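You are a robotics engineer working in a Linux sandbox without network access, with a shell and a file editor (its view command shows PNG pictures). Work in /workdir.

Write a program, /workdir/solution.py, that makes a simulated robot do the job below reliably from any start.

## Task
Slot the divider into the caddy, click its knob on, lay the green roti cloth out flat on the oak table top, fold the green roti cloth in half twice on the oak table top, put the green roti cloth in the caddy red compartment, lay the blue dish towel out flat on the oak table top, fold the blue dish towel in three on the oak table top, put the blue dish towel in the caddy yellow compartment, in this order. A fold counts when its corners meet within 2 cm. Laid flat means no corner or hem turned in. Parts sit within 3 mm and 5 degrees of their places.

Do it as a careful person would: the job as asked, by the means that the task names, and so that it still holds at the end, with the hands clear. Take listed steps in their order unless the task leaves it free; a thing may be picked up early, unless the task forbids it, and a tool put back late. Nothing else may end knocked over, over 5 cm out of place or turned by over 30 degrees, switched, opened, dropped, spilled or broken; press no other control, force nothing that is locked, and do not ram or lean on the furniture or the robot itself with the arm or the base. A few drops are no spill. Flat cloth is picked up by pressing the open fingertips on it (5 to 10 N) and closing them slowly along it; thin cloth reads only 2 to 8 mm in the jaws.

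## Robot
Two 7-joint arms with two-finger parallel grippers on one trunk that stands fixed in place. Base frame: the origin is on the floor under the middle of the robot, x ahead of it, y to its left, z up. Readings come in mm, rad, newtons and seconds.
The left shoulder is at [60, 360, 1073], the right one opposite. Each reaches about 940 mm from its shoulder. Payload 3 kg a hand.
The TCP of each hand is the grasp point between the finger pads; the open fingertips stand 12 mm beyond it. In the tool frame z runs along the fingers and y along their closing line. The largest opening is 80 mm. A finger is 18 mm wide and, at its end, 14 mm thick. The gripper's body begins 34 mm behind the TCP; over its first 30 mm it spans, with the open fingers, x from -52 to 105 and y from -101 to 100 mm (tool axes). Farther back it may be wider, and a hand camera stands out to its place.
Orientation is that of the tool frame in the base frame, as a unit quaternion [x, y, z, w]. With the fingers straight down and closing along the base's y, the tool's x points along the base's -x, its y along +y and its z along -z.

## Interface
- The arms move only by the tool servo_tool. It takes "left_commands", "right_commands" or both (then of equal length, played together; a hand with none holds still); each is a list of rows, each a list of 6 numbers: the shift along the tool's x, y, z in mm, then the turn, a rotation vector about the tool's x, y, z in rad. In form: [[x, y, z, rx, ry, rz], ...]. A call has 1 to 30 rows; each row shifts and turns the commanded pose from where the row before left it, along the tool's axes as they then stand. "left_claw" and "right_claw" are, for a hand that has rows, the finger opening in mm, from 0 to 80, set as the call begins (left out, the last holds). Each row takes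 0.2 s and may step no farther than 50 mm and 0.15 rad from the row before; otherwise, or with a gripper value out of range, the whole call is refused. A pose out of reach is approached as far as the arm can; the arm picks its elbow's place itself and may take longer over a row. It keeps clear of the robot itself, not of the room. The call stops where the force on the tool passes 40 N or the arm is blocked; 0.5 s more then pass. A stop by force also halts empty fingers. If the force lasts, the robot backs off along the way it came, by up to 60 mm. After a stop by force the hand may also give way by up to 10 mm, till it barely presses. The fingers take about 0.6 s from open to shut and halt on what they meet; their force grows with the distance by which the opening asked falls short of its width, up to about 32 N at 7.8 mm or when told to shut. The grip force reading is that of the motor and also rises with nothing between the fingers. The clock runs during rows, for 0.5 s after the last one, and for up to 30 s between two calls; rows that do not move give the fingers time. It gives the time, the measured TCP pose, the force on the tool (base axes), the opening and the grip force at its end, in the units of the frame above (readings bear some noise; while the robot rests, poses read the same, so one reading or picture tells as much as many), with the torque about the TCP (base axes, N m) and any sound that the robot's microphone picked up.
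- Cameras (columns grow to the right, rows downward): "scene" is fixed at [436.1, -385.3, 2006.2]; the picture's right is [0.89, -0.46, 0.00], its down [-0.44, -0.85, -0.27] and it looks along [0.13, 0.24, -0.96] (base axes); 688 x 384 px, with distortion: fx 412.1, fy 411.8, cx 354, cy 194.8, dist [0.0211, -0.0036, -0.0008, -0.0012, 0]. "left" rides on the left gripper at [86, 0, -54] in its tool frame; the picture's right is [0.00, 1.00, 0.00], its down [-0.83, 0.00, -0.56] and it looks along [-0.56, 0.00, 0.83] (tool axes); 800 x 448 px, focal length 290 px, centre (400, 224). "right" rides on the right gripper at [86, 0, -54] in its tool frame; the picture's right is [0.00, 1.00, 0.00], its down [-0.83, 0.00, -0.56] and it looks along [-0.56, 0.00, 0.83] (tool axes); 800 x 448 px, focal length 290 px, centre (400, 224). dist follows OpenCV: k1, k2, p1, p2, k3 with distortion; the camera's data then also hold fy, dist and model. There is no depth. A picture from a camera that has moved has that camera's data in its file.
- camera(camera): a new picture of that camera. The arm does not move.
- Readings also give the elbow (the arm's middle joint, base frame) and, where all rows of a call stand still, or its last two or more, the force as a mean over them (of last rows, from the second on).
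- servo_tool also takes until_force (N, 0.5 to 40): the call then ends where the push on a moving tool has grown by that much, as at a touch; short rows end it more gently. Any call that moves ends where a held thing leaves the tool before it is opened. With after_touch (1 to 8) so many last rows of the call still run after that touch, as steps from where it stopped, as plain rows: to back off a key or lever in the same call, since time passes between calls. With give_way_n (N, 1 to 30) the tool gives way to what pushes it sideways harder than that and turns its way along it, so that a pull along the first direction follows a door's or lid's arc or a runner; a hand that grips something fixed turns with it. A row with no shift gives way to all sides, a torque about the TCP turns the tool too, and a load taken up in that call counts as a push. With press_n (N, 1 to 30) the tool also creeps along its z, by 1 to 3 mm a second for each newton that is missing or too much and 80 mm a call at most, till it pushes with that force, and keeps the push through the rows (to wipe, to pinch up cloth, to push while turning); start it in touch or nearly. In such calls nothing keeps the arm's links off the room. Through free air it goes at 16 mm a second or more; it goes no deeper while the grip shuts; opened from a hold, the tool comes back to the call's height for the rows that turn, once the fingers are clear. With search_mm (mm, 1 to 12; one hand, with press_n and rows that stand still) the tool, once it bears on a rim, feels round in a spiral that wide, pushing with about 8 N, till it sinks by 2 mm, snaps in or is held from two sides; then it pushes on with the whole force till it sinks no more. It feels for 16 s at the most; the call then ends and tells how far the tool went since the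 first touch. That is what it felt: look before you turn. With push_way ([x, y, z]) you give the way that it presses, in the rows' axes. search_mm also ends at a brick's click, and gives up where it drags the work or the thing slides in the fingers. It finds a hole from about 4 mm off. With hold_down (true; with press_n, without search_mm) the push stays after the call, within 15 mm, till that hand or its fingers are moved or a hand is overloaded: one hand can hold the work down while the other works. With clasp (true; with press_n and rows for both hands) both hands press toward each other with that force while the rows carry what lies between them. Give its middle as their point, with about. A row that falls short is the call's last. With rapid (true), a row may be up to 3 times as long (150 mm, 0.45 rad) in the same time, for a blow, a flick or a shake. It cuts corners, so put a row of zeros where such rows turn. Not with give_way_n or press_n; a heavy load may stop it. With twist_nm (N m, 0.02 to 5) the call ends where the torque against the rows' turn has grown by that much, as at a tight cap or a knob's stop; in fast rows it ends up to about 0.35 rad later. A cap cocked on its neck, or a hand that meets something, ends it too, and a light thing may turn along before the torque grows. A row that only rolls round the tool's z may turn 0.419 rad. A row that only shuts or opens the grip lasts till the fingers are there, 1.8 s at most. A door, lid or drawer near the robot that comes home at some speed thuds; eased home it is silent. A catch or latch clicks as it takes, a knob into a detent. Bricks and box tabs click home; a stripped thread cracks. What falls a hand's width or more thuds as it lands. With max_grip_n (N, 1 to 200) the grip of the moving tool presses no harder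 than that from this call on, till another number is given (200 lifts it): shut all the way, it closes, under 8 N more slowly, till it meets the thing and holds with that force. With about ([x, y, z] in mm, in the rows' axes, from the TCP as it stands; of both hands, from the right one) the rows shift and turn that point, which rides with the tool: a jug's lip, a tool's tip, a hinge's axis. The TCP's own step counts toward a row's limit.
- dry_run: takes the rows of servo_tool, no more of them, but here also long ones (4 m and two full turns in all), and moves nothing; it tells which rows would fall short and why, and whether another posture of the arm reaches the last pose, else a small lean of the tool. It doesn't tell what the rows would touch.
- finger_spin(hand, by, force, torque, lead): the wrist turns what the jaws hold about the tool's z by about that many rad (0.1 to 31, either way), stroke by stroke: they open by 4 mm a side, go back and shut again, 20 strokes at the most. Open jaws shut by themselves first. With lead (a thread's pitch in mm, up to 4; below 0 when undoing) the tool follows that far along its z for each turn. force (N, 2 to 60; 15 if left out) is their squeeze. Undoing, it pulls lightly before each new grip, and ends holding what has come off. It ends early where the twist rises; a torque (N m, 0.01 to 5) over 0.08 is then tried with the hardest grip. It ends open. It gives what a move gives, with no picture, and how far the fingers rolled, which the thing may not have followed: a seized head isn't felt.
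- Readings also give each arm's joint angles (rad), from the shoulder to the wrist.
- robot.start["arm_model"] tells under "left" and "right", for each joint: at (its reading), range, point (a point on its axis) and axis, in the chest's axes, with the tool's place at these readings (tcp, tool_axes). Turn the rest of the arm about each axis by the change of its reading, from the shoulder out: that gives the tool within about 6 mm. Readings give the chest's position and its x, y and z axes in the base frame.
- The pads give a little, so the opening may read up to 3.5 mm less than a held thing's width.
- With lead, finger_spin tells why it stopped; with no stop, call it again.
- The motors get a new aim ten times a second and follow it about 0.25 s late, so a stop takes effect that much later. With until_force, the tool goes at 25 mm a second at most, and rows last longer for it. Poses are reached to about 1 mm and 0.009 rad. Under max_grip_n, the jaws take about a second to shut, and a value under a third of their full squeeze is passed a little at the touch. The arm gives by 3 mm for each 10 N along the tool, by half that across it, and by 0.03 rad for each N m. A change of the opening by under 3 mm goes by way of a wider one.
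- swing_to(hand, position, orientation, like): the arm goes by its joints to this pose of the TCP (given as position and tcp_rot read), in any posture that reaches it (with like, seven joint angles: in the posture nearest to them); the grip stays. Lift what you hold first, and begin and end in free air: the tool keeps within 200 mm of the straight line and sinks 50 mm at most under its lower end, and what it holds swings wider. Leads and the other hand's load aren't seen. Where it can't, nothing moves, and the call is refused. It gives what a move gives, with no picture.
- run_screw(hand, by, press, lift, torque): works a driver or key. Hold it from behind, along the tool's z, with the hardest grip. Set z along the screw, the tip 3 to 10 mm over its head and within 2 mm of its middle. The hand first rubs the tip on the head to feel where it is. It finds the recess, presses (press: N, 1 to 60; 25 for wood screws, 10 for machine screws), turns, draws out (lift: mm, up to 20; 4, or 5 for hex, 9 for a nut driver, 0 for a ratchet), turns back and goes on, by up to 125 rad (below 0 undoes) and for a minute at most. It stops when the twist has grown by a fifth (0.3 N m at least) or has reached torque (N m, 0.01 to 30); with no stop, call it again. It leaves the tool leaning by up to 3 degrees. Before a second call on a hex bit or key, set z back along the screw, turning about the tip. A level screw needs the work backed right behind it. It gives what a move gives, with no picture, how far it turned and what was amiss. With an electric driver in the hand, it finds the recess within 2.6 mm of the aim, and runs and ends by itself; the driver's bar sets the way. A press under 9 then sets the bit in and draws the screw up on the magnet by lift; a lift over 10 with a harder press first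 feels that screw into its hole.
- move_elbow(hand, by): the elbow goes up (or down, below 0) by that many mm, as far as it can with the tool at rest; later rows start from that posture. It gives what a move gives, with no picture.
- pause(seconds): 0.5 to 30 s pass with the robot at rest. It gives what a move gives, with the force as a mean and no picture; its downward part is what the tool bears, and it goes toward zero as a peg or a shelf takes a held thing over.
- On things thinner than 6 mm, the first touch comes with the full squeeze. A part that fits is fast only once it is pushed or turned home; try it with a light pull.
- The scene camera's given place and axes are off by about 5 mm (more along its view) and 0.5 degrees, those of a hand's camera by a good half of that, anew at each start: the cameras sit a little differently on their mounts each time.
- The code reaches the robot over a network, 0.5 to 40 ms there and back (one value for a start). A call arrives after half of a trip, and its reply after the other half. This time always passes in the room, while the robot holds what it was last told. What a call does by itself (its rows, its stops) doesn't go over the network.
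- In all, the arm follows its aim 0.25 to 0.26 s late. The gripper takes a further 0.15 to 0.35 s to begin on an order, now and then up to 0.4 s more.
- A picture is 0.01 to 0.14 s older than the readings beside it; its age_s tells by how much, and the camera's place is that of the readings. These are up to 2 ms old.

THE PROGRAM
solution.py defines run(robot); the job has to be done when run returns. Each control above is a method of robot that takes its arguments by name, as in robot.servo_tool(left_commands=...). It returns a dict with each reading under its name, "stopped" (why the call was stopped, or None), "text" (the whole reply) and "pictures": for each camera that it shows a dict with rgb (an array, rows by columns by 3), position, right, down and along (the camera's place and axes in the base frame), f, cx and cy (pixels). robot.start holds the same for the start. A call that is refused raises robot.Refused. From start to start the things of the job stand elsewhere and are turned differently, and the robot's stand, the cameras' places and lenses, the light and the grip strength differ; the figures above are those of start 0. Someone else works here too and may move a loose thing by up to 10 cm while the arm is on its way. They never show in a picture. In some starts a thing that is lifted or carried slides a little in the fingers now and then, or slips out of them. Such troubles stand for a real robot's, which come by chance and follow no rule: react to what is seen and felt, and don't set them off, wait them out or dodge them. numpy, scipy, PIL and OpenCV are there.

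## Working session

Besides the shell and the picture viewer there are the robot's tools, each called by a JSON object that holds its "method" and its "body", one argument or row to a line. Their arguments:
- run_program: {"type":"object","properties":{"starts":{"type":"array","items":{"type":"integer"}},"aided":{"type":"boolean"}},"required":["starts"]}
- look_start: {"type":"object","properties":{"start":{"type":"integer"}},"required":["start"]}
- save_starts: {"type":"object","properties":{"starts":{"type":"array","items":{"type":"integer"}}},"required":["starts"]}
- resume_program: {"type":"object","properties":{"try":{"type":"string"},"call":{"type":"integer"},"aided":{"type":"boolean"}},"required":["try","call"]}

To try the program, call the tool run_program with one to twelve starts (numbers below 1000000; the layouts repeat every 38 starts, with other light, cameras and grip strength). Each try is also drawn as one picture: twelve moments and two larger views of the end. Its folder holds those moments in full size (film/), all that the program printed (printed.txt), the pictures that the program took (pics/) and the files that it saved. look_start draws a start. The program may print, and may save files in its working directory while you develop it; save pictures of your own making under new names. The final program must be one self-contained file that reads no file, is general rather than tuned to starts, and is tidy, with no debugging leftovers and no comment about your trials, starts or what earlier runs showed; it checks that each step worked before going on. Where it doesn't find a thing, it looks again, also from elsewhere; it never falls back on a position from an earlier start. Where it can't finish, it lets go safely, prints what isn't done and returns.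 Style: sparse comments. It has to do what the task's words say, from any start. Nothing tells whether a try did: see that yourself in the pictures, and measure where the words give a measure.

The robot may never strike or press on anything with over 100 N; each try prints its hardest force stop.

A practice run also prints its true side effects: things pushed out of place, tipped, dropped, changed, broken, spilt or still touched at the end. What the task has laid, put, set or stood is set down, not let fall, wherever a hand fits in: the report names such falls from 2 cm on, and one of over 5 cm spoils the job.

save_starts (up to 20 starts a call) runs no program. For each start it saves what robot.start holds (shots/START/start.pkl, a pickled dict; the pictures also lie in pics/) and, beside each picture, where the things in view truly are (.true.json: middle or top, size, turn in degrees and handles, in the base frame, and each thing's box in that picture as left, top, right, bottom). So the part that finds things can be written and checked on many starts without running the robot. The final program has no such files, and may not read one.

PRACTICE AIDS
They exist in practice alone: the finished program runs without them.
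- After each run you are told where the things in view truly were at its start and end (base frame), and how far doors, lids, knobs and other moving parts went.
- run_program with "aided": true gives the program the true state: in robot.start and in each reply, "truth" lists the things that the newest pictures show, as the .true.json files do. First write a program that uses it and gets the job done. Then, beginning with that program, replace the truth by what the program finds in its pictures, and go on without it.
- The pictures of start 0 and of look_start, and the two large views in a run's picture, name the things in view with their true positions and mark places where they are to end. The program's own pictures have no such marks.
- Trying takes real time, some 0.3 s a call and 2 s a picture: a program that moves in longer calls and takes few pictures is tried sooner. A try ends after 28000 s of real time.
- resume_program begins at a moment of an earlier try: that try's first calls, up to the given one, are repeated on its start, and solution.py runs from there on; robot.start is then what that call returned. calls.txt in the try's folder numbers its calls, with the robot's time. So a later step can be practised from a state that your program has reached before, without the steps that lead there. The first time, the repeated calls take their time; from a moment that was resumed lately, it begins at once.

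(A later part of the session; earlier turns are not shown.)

View /workdir/view/a.png

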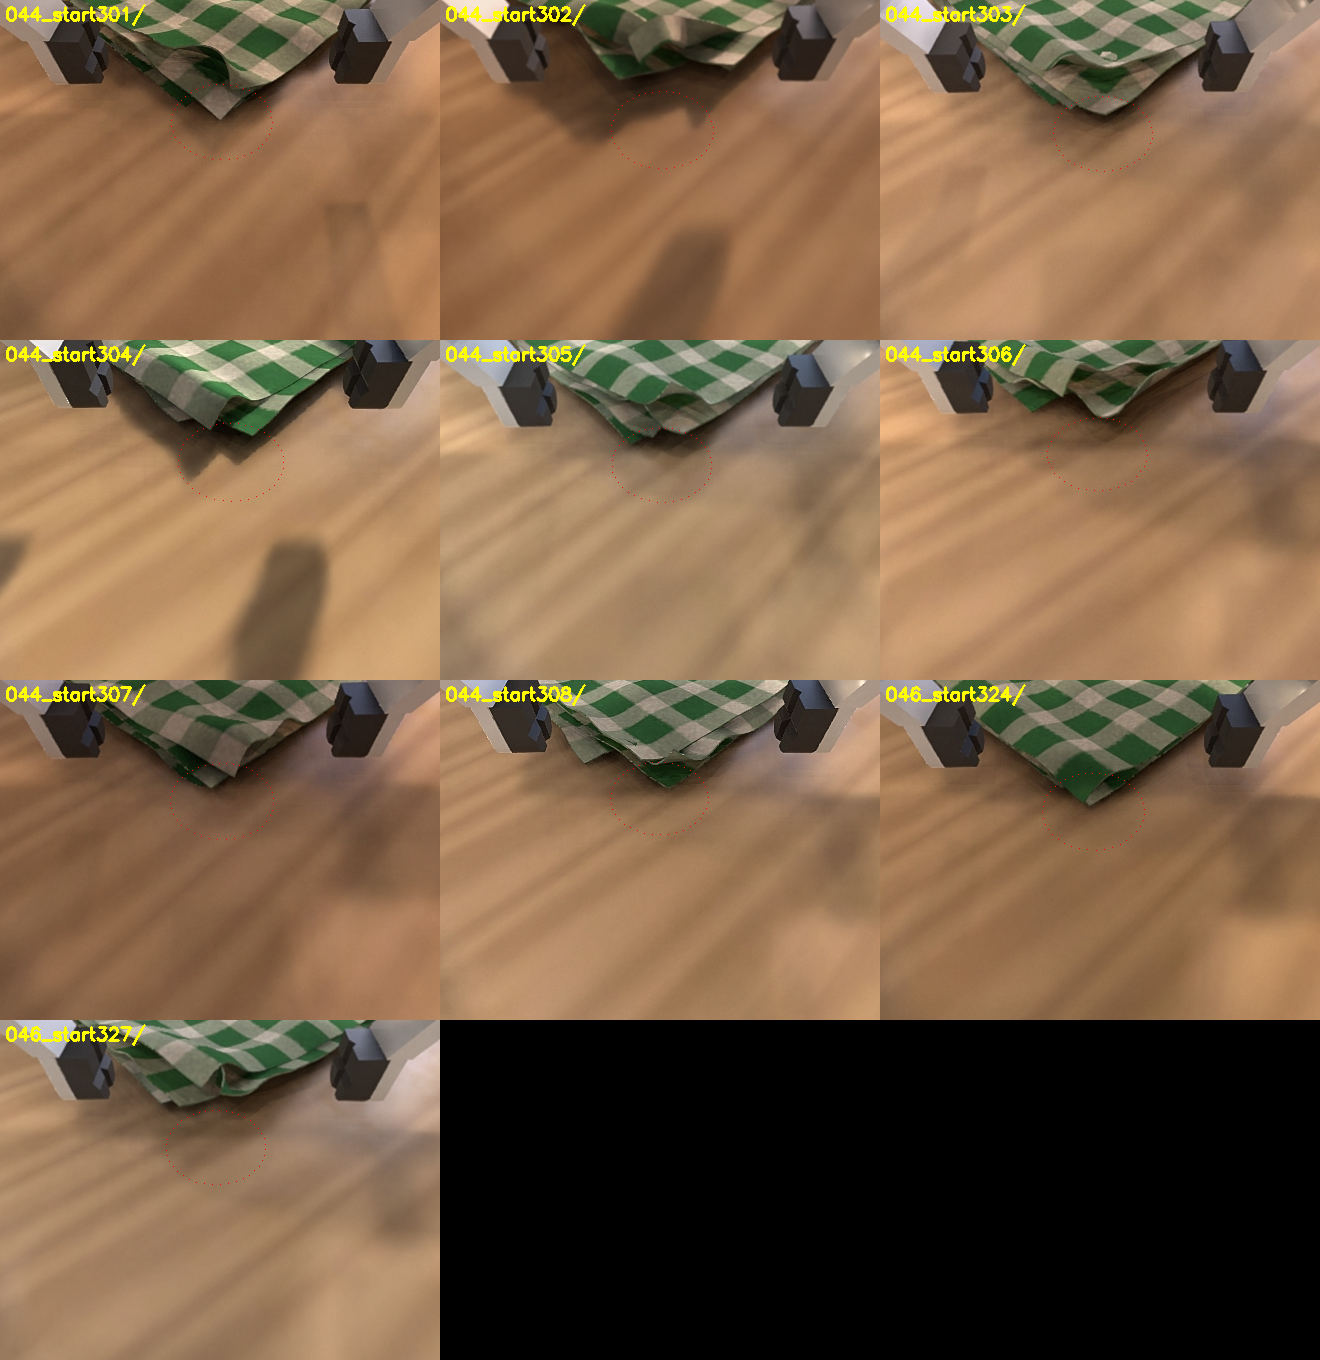

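```bash
cd /workdir && grep -n -E '^(ended|pinch|widths|laid|rock)' runs/046_start327/log.txt | cut -c1-330 | head -30; echo; grep -n -E '^(ended|pinch|widths|laid)' runs/046_start323/log.txt | cut -c1-330 | tail -5; cat runs/046_start323/printed.txt; cat dev/p2_rigid.py
```

```text
33:ended t 44.1 ["stopped in row 7 (right hand): the force on the tool changed by as much as was asked; the commanded pose now lies on the row's line, as far along as the tool got"] ('l', [528.7, -38.7, 920.9], [-0.3, 0.3, 0.9], 79.8, array([-0.093,  0.428,  0.782,  2.187,  0.654,  0.344, -1.571])) ('r', [530.3, -369.7, 776.2], 
52:ended t 69.0 ['heard: snap', "stopped in row 4 (right hand): the force on the tool changed by as much as was asked; the commanded pose now lies on the row's line, as far along as the tool got"] ('l', [530.6, -38.7, 921.5], [0.3, 0.8, 0.4], 79.8, array([-0.091,  0.429,  0.778,  2.182,  0.639,  0.346, -1.559])) ('r', [529.1, -3
60:rock [5.8, 0.0]
61:ended t 87.0 ['stops so far: 1, the hardest at 40 N', 'stopped in row 1 (left hand): the force on the tool passed its limit at 40 N (the readings are from after the stop); the commanded pose is now the measured one'] ('l', [407.1, 318.8, 744.6], [0.2, -1.9, 1.9], 24.3, array([ 0.073,  0.372, -0.009,  2.8  , -0.206, -0.033, -0
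62:pinch t 88.2 ['stops so far: 1, the hardest at 40 N'] ('l', [407.5, 319.0, 744.3], [-3.9, -0.9, 19.4], 0.0, array([ 5.900e-02,  3.740e-01,  2.000e-03,  2.798e+00, -2.080e-01,
64:widths 42 [0.0]
68:rock [6.0, 0.0]
69:pinch t 109.0 ['stops so far: 1, the hardest at 40 N'] ('l', [802.3, 146.0, 746.2], [0.0, 0.7, 5.6], 0.0, array([-0.024,  1.285,  0.553,  0.977, -0.637,  1.018, -2.571])) ('r', [479.6, -419.0, 960.0], [-0.4, 0.0, 0.6], 42.0, array([ 0.578, -0.26 , -0.735,  2.604, -0.257,  0.749, -0.85 ]))
70:widths 42 [0.0]
74:ended t 129.6 ['stops so far: 1, the hardest at 40 N', "stopped in row 2 (left hand): the force on the tool changed by as much as was asked; the commanded pose now lies on the row's line, as far along as the tool got"] ('l', [786.6, 127.6, 745.1], [-0.1, -0.3, 2.5], 41.9, array([ 0.005,  1.229,  0.503,  1.068, -0.576,  0.969,
75:rock [6.8, 0.0]
76:pinch t 133.2 ['stops so far: 1, the hardest at 40 N'] ('l', [786.9, 129.3, 744.7], [-0.5, 1.2, 7.2], 0.0, array([ 0.005,  1.225,  0.496,  1.079, -0.583,  0.956, -2.363])) ('r', [479.5, -419.2, 960.1], [0.5, -0.5, 0.7], 42.0, array([ 0.576, -0.26 , -0.735,  2.606, -0.257,  0.749, -0.85 ]))
77:widths 42 [0.0]
81:ended t 153.2 ['stops so far: 1, the hardest at 40 N', "stopped in row 2 (left hand): the force on the tool changed by as much as was asked; the commanded pose now lies on the row's line, as far along as the tool got"] ('l', [795.5, 127.1, 746.4], [0.1, -0.2, 1.3], 42.1, array([ 0.047,  1.255,  0.461,  0.99 , -0.527,  0.995, 
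82:rock [6.6, 0.0]
83:pinch t 156.9 ['stops so far: 1, the hardest at 40 N'] ('l', [796.0, 127.6, 745.3], [0.3, 1.2, 9.1], 0.0, array([ 0.045,  1.255,  0.459,  0.993, -0.529,  0.984, -2.337])) ('r', [479.6, -419.4, 960.3], [-0.3, 0.0, -0.1], 42.1, array([ 0.574, -0.262, -0.733,  2.606, -0.257,  0.749, -0.852]))
84:widths 42 [0.0]
88:rock [6.3, 0.0]
89:pinch t 185.7 ['stops so far: 1, the hardest at 40 N'] ('l', [755.3, 237.9, 745.0], [2.0, -0.6, 7.9], 4.5, array([-0.117,  0.995,  0.353,  1.47 , -0.438,  0.749, -2.124])) ('r', [479.5, -419.5, 960.3], [-0.1, -1.0, 0.9], 42.2, array([ 0.572, -0.262, -0.731,  2.606, -0.257,  0.749, -0.852]))
90:widths 42 [4.5]
91:laid t 199.2 ['stops so far: 1, the hardest at 40 N'] ('l', [829.6, 412.9, 748.5], [-2.2, 0.4, 3.9], 3.9, array([ 0.012,  1.192, -0.138,  1.011,  0.157,  0.946, -0.134])) ('r', [479.8, -419.5, 960.3], [-0.3, -0.3, -0.1], 42.2, array([ 0.572, -0.26 , -0.731,  2.606, -0.255,  0.747, -0.852]))
94:ended t 211.1 ['stops so far: 1, the hardest at 40 N', "stopped in row 2 (left hand): the force on the tool changed by as much as was asked; the commanded pose now lies on the row's line, as far along as the tool got"] ('l', [413.0, 340.7, 744.6], [-0.2, 0.2, 0.7], 41.7, array([ 0.072,  0.374,  0.035,  2.786,  0.234, -0.019, 
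95:rock [7.7, 0.0]
96:pinch t 214.7 ['stops so far: 1, the hardest at 40 N'] ('l', [413.9, 340.5, 744.4], [0.6, -1.0, 7.1], 0.0, array([ 0.07 ,  0.375,  0.035,  2.786,  0.229, -0.024, -0.447])) ('r', [479.8, -419.5, 960.2], [-0.5, 0.3, 0.5], 42.0, array([ 0.572, -0.26 , -0.73 ,  2.606, -0.255,  0.749, -0.853]))
97:widths 42 [0.0]
100:ended t 230.9 ['stops so far: 2, the hardest at 40 N', 'stopped in row 4 (left hand): the force on the tool passed its limit at 40 N (the readings are from after the stop); the commanded pose is now the measured one'] ('l', [406.4, 344.2, 745.0], [1.5, 0.1, 2.8], 41.9, array([ 0.04 ,  0.368,  0.056,  2.806,  0.244, -0.04 , -
101:rock [7.9, -0.0]
102:ended t 231.5 ['stops so far: 3, the hardest at 40 N', 'stopped in row 1 (left hand): the force on the tool passed its limit at 40 N (the readings are from after the stop); the commanded pose is now the measured one'] ('l', [406.7, 343.7, 744.6], [-1.3, -0.1, 1.7], 31.9, array([ 0.037,  0.37 ,  0.061,  2.805,  0.243, -0.037,
103:pinch t 233.1 ['stops so far: 3, the hardest at 40 N'] ('l', [407.3, 344.0, 744.1], [-1.3, -0.6, 23.0], 1.7, array([ 0.044,  0.372,  0.054,  2.805,  0.243, -0.042, -0.377])) ('r', [479.8, -419.4, 960.2], [-1.1, 0.5, -0.7], 41.9, array([ 0.571, -0.26 , -0.73 ,  2.606, -0.253,  0.747, -0.852]))
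104:widths 42 [1.7]

69:laid t 117.1 [] ('l', [469.1, 265.4, 748.1], [0.3, -0.3, 0.4], 1.9, array([-0.056,  0.442,  0.175,  2.574, -0.517,  0.152, -0.955])) ('r', [480.6, -419.8, 960.2], [0.5, -0.1, 0.6], 42.0, array([ 0.562, -0.255, -0.719,  2.601, -0.246,  0.752, -0.857]))
71:ended t 129.2 ["stopped in row 2 (left hand): the force on the tool changed by as much as was asked; the commanded pose now lies on the row's line, as far along as the tool got"] ('l', [803.2, 128.1, 745.2], [-0.2, 0.1, 1.5], 41.7, array([ 0.173,  1.258,  0.243,  0.911, -0.272,  0.998,  0.557])) ('r', [480.7, -419.4, 960.3], 
73:pinch t 136.5 [] ('l', [803.8, 127.2, 745.2], [-1.0, -0.8, 7.7], 3.6, array([ 0.178,  1.265,  0.239,  0.901, -0.272,  1.002,  0.557])) ('r', [480.5, -419.5, 960.4], [0.2, 0.0, -0.1], 42.3, array([ 0.562, -0.253, -0.719,  2.601, -0.244,  0.754, -0.857]))
74:widths 42 [3.6]
75:ended t 137.5 ['stopped in row 3 (left hand): the held thing left the tool; the commanded pose is now the measured one'] ('l', [800.0, 129.6, 786.6], [0.1, -0.1, 3.5], 0.0, array([ 0.157,  1.141,  0.244,  1.028, -0.269,  0.993,  0.529])) ('r', [479.6, -419.2, 961.2], [-0.8, -0.4, 0.6], 42.3, array([ 0.562, -0.255, -0.719,  2.
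AGAIN onel onel Not done stopped in row 3 (left hand): the held thing left the tool; the commanded pose is now the measured one


PARK = {'left': (vec(500, 440, 980), tool(-0.9)), 'right': (vec(480, -420, 960), tool(0.9))}
HAND = np.array([[x, y, z] for x in np.linspace(-52, 105, 13) for y in np.linspace(-100, 100, 15) for z in (-34, -64)
                 if abs(x) < 30 or abs(y) < 55])


def hand_shape(opening):
    """Points on the hand's body and on its fingers, in the tool frame."""
    fingers = [(x, side * (opening / 2 + y), z) for x in (-9, 9) for side in (-1, 1) for y, z in ((0, TIP), (14, TIP), (22, -12), (28, -30))]
    return np.vstack([HAND, fingers])


def eye(place, R):
    """The pose that brings the hand's camera to this place."""
    return place - R @ CAMERA_AT, R


def lengthways(pose):
    return pose[1][:, 0] * np.sign(pose[1][1, 0])


class Bench:
    """The table and the caddy on it, and the fitting of the caddy's parts by the right hand."""

    def __init__(self, arms):
        self.arms = arms
        self.holder = self.knob = None
        self.views = []

    def inside(self, x, y, z):
        return self.caddy[0] + self.caddy[1] @ vec(x, y, z)

    def watch(self):
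        """Where the left hand sees the slot from the side."""
        return eye(self.inside(0, 440, 185), tool(-math.pi / 2, 0.62))

    def find_caddy(self):
        a, above = self.arms, vec(440, -330)
        for elsewhere in (vec(600, -250), vec(400, -450), vec(450, -150), vec(600, -450)):
            a.move(a.rise(200), {'right': eye(at(above, TOP + 450), tool(0, -0.3)), 'left': eye(vec(480, 330, TOP + 470), tool(0, -0.35))}, claw=80)
            view = a.look('right')
            rough = spot_caddy(view, TOP)
            pose, share = align([view], CADDY, lambda x: nudged(rough, x[:3], UP * x[3]), vec(20, 20, 8, 0.1)) if rough else (None, 0)
            log('find caddy', share * 100, pose and pose[0])  #dbg
            if share > 0.7:
                self.caddy = at(pose[0], TOP), pose[1]
                return view
            centred = rough and rough[0][:2] - vec(90, 0)
            above = centred if rough and norm(centred - above) > 30 else elsewhere
        raise Trouble('the caddy is not in sight')

    def survey(self):
        """Find the table and the caddy, and learn from the caddy how the hand cameras sit."""
        a = self.arms
        views = {'right': [self.find_caddy()], 'left': [a.look('left')]}
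        for stop in ({'right': (self.inside(30, -110, 230), tool(1.57)), 'left': a.stretched('left', self.inside(0, 230, 250), tool(-1.57))},
                     {'right': (self.inside(60, 0, 240), tool(3.0, -0.15)), 'left': self.watch()}):
            a.move(stop)
            for h in HANDS:
                views[h].append(a.look(h))
        rough = self.caddy

        def place(x):
            for h, mount in zip(HANDS, (x[4:10], x[10:])):
                a.mount[h] = mount
                for view in views[h]:
                    view.remount(mount)
            return nudged(rough, x[:3], UP * x[3])
        spread = np.r_[10, 10, 0.1, 0.01, np.tile(np.repeat([0.6, 0.001], 3), 2)]
        self.caddy, share = align(views['left'][1:] + views['right'], CADDY, place, spread, (16, 10, 6, 4, 2.5))
        log('caddy', self.caddy[0], yaw_of(self.caddy[1] @ DOWN) * 573, share * 100, *[m * np.repeat([1, 57.3], 3) for m in a.mount.values()])  #dbg
        if share < 0.7:
            raise Trouble('the views of the caddy do not agree')
        self.table = spot_table([views[h][0] for h in HANDS], self.caddy)
        self.views = views['right'] + views['left']
        self.knob = self.sighted(KNOB, self.views)

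    def refit(self, view):
        """Follow the caddy, which slides easily; False if it is not where it was."""
        for reaches, needed in (((5, 3, 2.5), 0.45), ((20, 12, 7, 4, 2.5), 0.55)):
            pose, share = standing([view], CADDY, self.caddy, reaches=reaches)
            log('refit', pose[0] * 10, yaw_of(pose[1] @ DOWN) * 573, share * 100)  #dbg
            if share > needed:
                if norm(pose[0] - self.caddy[0]) > 1.2 or abs(yaw_of(pose[1] @ self.caddy[1].T @ DOWN)) > 0.008:
                    self.caddy = pose
                return True
        return False

    def side_view(self):
        """The left camera's view of the slot, with the caddy found anew if it has been moved."""
        a = self.arms
        view = a.look('left')
        if not self.refit(view):
            a.move({'left': eye(vec(480, self.caddy[0][1] + 400, TOP + 430), tool(-math.pi / 2, 0))})
            above = a.look('left')
            rough = spot_caddy(above, self.caddy[0][2])
            self.caddy = standing([above], CADDY, rough)[0] if rough else self.caddy
            a.move({'left': self.watch()})
            view = a.look('left')
            if not self.refit(view):
                raise Trouble('the caddy is lost from sight')
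        return view

    def sighted(self, shape, views):
        spot, reaches = (spot_knob, (6, 4, 2.5)) if shape is KNOB else (spot_divider, (40, 20, 10, 6, 4, 2.5))
        for view in views:
            fits = [standing([view], shape, pose, reaches=reaches) for pose in spot(view, self.caddy)]
            fits = [(pose, share) for pose, share in fits if share > 0.8 and (abs(pose[0][:2] - self.table) < TABLE).all()]
            log('sighted', *[(int(100 * s), p[0].round(1).tolist()) for p, s in fits])  #dbg
            if fits:
                return max(fits, key=lambda fit: fit[1])[0]

    def search(self, shape):
        """Look for a thing that stands on the table, from one place after another."""
        a = self.arms
        for place in ((-20, -130, 340), (0, -300, 330), (0, 30, 300), (-200, -50, 400), (-200, -350, 400)):
            a.move(a.rise(), {'right': a.nearer('right', *eye(at(self.table, TOP) + place, tool(0, -0.2))), 'left': PARK['left']}, claw=80)
            pose = self.sighted(shape, [a.look('right')])
            if pose:
                return pose
        raise Trouble('it is not standing anywhere in sight')

    def room(self, P, hollow=False):
        """How far these points stay from the table, the wall behind it and the things on it."""
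        boxes = [(self.holder, vec(110, 30, -9)), (self.knob, vec(25, 25, 13))]
        parts = [((0, 0), at(HALF, RIM + 1))]
        if hollow:
            parts = [((side * (HALF[0] - 4), 0), (8, HALF[1], RIM)) for side in (-1, 1)] + [((0, side * (HALF[1] - 4)), (HALF[0], 8, RIM)) for side in (-1, 1)]
            parts += [((0, SLOT), (HALF[0], 8, FLOOR + 2 * BOARD[2])), ((0, SLOT), (18, 18, ON_PEG + 13))]
        boxes += [((self.inside(*xy, 0), self.caddy[1]), np.array(half)) for xy, half in parts]
        gaps = [P[:, 2] - TOP + 10 * hollow, self.table[0] + TABLE[0] - 5 - P[:, 0]]
        for thing, half in boxes:
            if thing:
                gaps.append((abs((P - thing[0]) @ thing[1]) * vec(1, 1, 0) + (P[:, 2:] - thing[0][2]) * UP - half).max(1))
        return np.min(gaps)

    def easiest(self, h, ways, opening):
        """Of grips with their costs, the cheapest that is in reach and has room on its way in."""
        best = math.inf, None
        for cost, p, R in sorted(ways, key=lambda w: w[0]):
            cost += max(0, 4 - self.arms.spare(h, p, R))
            if cost < best[0]:
                cost += max(0, 6 - min(self.room(p + (hand_shape(opening) - back * UP) @ R.T) for back in (0, 20, 40))) / 3
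                best = min(best, (cost, (p, R)), key=lambda b: b[0])
        return best[1]

    def divider_grip(self, h, pose):
        along, ways = lengthways(pose), []
        for roll in np.arange(0, 0.7, 0.025):
            for pitch in (0, -0.1, 0.1, -0.2, 0.2):
                R = turn(along, -roll) @ turn(np.cross(UP, along), pitch) @ tool(heading(along))
                ways += [(5 * roll + abs(pitch) + abs(shift) / 90, pose[0] + shift * along + UP * (BOARD[2] - 10 + 6 * roll), R) for shift in range(-75, 76, 15)]
        return self.easiest(h, ways, 36)

    def knob_grip(self, h, pose):
        p = pose[0] + UP * 9.5
        out = heading(p - self.arms.shoulder[h])
        return self.easiest(h, [(lean + abs(yaw) / 30, p, tool(out - SIDE[h] * yaw, lean, out)) for yaw in (0, -0.8, 0.8, 1.57, 2.35, math.pi)
                                for lean in (np.arange(0, 0.95, 0.05) if yaw in (0, math.pi) else [0])], 48)

    def take(self, h, shape, pose):
        """Close in on a thing, look again, grip it and ease it up; gives its pose and the hand's, or None."""
        a = self.arms
        grip, opening, width = (self.knob_grip, 48, 24.5) if shape is KNOB else (self.divider_grip, 36, 8)
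        for height in (110, 60):
            p, R = grip(h, pose)
            a.move(a.rise() if height > 100 else {}, {h: (p - height * R[:, 2], R), OTHER[h]: PARK[OTHER[h]]}, claw=80)
            pose, share = standing([a.look(h)], shape, pose, reaches=(14, 8, 5, 3))
            log('close', pose[0] * 10, share * 100)  #dbg
            truth(a, 'near', pose)  #dbg
            if share < 0.5:
                return None
        p, R = grip(h, pose)
        a.move({h: (p - 55 * R[:, 2], R)}, claw=opening)
        a.move({h: (p - 36 * R[:, 2], R)})
        if not a.feel({h: (p, R)}, 6):
            a.steer(h, (p, R), 6)
            a.hold([h], 1, claw=0)
            say(a, 'gripped')  #dbg
            hand, gripped = a.pose(h), a.width(h)
            if abs(gripped - width) < 0.2 * width:
                a.play(a.route([{h: (p - 28 * R[:, 2], R)}], 10))
                say(a, 'lifted')  #dbg
                if a.width(h) > 0.85 * gripped:
                    a.move({h: (at(p - 60 * R[:, 2], TOP + 135), R)}, step=30)
                    return pose, hand
                a.feel({h: (p, R)}, 4)
        a.hold([h], 1, claw=opening)
        a.play(a.route([{h: (p - 60 * R[:, 2], R)}]))

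    def in_hand(self, shape, local, views, spread):
        """Where the held thing now sits in the right hand's frame."""
        hand = self.arms.pose('right')
        pose, share = edgewise(views, shape, carried(hand, local), hand[1][:, 1], spread, reaches=(16, 10, 6, 4, 2.5))
        found = carried(inverse(hand), pose)
        log('in hand', found[0] * 10, 'moved', (found[0] - local[0]) * 10, Rot.from_matrix(found[1] @ local[1].T).as_rotvec() * 573, share * 100)  #dbg
        truth(self.arms, 'held', pose)  #dbg
        return found if share > 0.25 else local

    def bringing(self, local, x, y, z, slant=np.eye(3)):
        """The right hand's pose that brings the held thing to this place in the caddy."""
        return carried((self.inside(x, y, z), self.caddy[1] @ slant), inverse(local))

    def let_go(self, h, opening, lower):
        a = self.arms
        if lower and 4 < a.width(h) < 30:
            a.feel({h: (at(a.aim[h][0], TOP + 17), a.aim[h][1])}, 4)
        a.hold([h], 1, claw=opening)
        a.play(a.route([a.shifted([h], UP * 90)]))

    def sits(self, shape, height):
        """Whether the left camera sees this part level in the middle of the slot, at this height."""
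        self.arms.move({'left': self.watch()})
        view = self.side_view()
        home = self.inside(0, SLOT, height), self.caddy[1]
        pose, share = align([view], shape, lambda x: nudged(home, UP * x[0], home[1][:, 1] * x[1]), vec(8, 0.1), (6, 4, 2.5))
        log('sits', (pose[0] - home[0]) * 10, pose[1][2, 0] * 573, share * 100)  #dbg
        truth(self.arms, 'seated', pose)  #dbg
        return share > 0.4 and -6 < pose[0][2] - home[0][2] < 3.5 and abs(pose[1][2, 0]) < (0.15 if shape is KNOB else 0.015)

    def insert(self, local):
        """Work the near end in between its ribs, draw it up to the wall, then work the far end in."""
        a = self.arms
        sway = np.tile([0, 0.5, 1, 0.5, 0, -0.5, -1, -0.5], 2)

        def to(x, near, far, near_aside=0.0, far_aside=0.0):
            slant = turn(UP, (far_aside - near_aside) / (2 * BOARD[0])) @ turn(vec(0, 1, 0), (near - far) / (2 * BOARD[0]))
            return self.bringing(local, x, SLOT + (near_aside + far_aside) / 2, RIM + BOARD[2] + (near + far) / 2, slant)
        a.play(a.route([{'right': to(0, 55, 55), 'left': self.watch()}]))
        for attempt, bias in enumerate((0, 0, 4, -4, 7, -7)):
            a.play(a.route([{'right': to(0, 20, 20)}]))
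            if a.width('right') < 4:
                return False
            local = self.in_hand(DIVIDER, local, [self.side_view()], vec(8, 8, 0.1))
            wide = 2.5 + 0.5 * attempt
            a.play(a.route([{'right': to(2.2, 6, 12)}, {'right': to(2.2, -2, 5)}], 6))
            a.play({'right': [to(2.2, z, 5, y, y) for z, y in zip(np.linspace(-3, -11, 16), wide * sway)]
                    + [to(x, -11, 5) for x in (2.2, 0.5, -1.2)] + [to(-1.2, -11, z) for z in (2, -1)]}, until_force=20)
            say(a, 'dipped')  #dbg
            a.play(a.route([{'right': to(-1, -12, z, 0, y)} for z, y in zip(np.linspace(-3, -12, 16), bias + (wide + 0.5) * sway)] + [{'right': to(0, -14, -14)}]), until_force=20)
            say(a, 'level')  #dbg
            local = self.in_hand(DIVIDER, local, [self.side_view()], vec(8, 8, 0.1))
            p, R = carried(a.pose('right'), local)
            log('ends', p[2] + vec(-1, 1) * BOARD[0] * R[2, 0] - self.inside(0, 0, RIM + BOARD[2])[2])  #dbg
            if p[2] + BOARD[0] * abs(R[2, 0]) < self.inside(0, 0, RIM + BOARD[2] - 8)[2]:
                bottom = to(0, FLOOR - RIM, FLOOR - RIM)
                for newtons in (6, 10, 15):
                    a.feel({'right': (bottom[0] - 2 * UP, bottom[1])}, newtons, 5)
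                    say(a, 'down')  #dbg
                    if a.pose('right')[0][2] < bottom[0][2] + 2.5:
                        return True
            print('RETRY', end=' ')  #dbg
        return False

    def slot_divider(self):
        pose = self.sighted(DIVIDER_ON_OAK, self.views)
        for _ in range(4):
            taken = self.take('right', DIVIDER_ON_OAK, pose or self.search(DIVIDER_ON_OAK))
            if taken:
                self.holder, (p, R) = taken
                along = lengthways(self.holder)
                upright = turn(along, -math.asin(R[2, 1] * np.sign(np.cross(UP, along) @ R[:, 1]))) @ R
                local = carried(inverse((p, upright)), (self.holder[0], turn(UP, heading(along))))
                self.arms.play(self.arms.route([{'right': self.arms.nearer('right', at(self.arms.aim['right'][0], TOP + 150), upright)}]))
                self.insert((local[0] * vec(1, 0, 1), local[1]))
            self.let_go('right', 36, taken and self.arms.pose('right')[0][2] > TOP + 60)
            if taken and self.sits(DIVIDER, FLOOR + BOARD[2]):
                return
            print('AGAIN', end=' ')  #dbg
            pose = None
        raise Trouble('it would not go in')

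    def push_on(self, local):
        """Bring the knob over the peg and push till it clicks."""
        a = self.arms
        for dx, dy in ((0, 0), (0, 0), (0, -2), (0, 2), (2, 0), (-2, 0), (0, -4), (0, 4), (4, 0), (-4, 0)):
            to = lambda z: self.bringing(local, dx, SLOT + dy, ON_PEG + z)
            a.play(a.route([{'right': to(30), 'left': self.watch()}]))
            if a.width('right') < 18:
                return False
            local = self.in_hand(KNOB, local, [self.side_view(), a.look('right')], vec(2, 2, 0.02))
            a.play(a.route([{'right': to(16)}], 6))
            for newtons in (6, 14):
                a.steer('right', to(-3), newtons)
                say(a, 'push')  #dbg
                if 'snap' in a.read['text']:
                    return True
                if a.pose('right')[0][2] > to(6)[0][2]:
                    break
            print('RETRY', end=' ')  #dbg
        return False

    def fetch_knob(self, pose):
        """Set a knob that only the left hand reaches down nearer."""
        a = self.arms
        taken = self.take('left', KNOB, pose)
        if taken:
            p, R = taken[1]
            spots = [p + at(r * way(t), 0) for r in (100, 140, 180) for t in np.arange(2.6, 4.4, 0.2)]
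            spot = min(spots, key=lambda q: max(a.radius('right', q), 740) + norm(q - p) / 9 - 30 * min(8, self.room(q + np.vstack([HAND @ R.T, cuboid(vec(60, 60, 5))]))))
            a.move({'left': (at(spot, TOP + 135), R)}, {'left': (spot + 20 * UP, R)}, step=30)
        self.let_go('left', 50, taken)

    def click_knob(self):
        a, pose, self.knob = self.arms, self.knob, None
        for _ in range(6):
            pose = pose or self.search(KNOB)
            if a.radius('right', pose[0]) > max(830, a.radius('left', pose[0])):
                self.fetch_knob(pose)
                pose = None
                continue
            taken = self.take('right', KNOB, pose)
            clicked = False
            if taken:
                pose, hand = taken
                local = carried(inverse(hand), (pose[0], turn(UP, wrap(yaw_of(hand[1]), math.pi))))
                clicked = self.push_on((local[0] * vec(1, 0, 1), local[1]))
            self.let_go('right', 50, taken and not clicked)
            if taken and self.sits(KNOB, ON_PEG) or clicked:
                return
            print('AGAIN', end=' ')  #dbg
            pose = None
        raise Trouble('it would not click on')
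```

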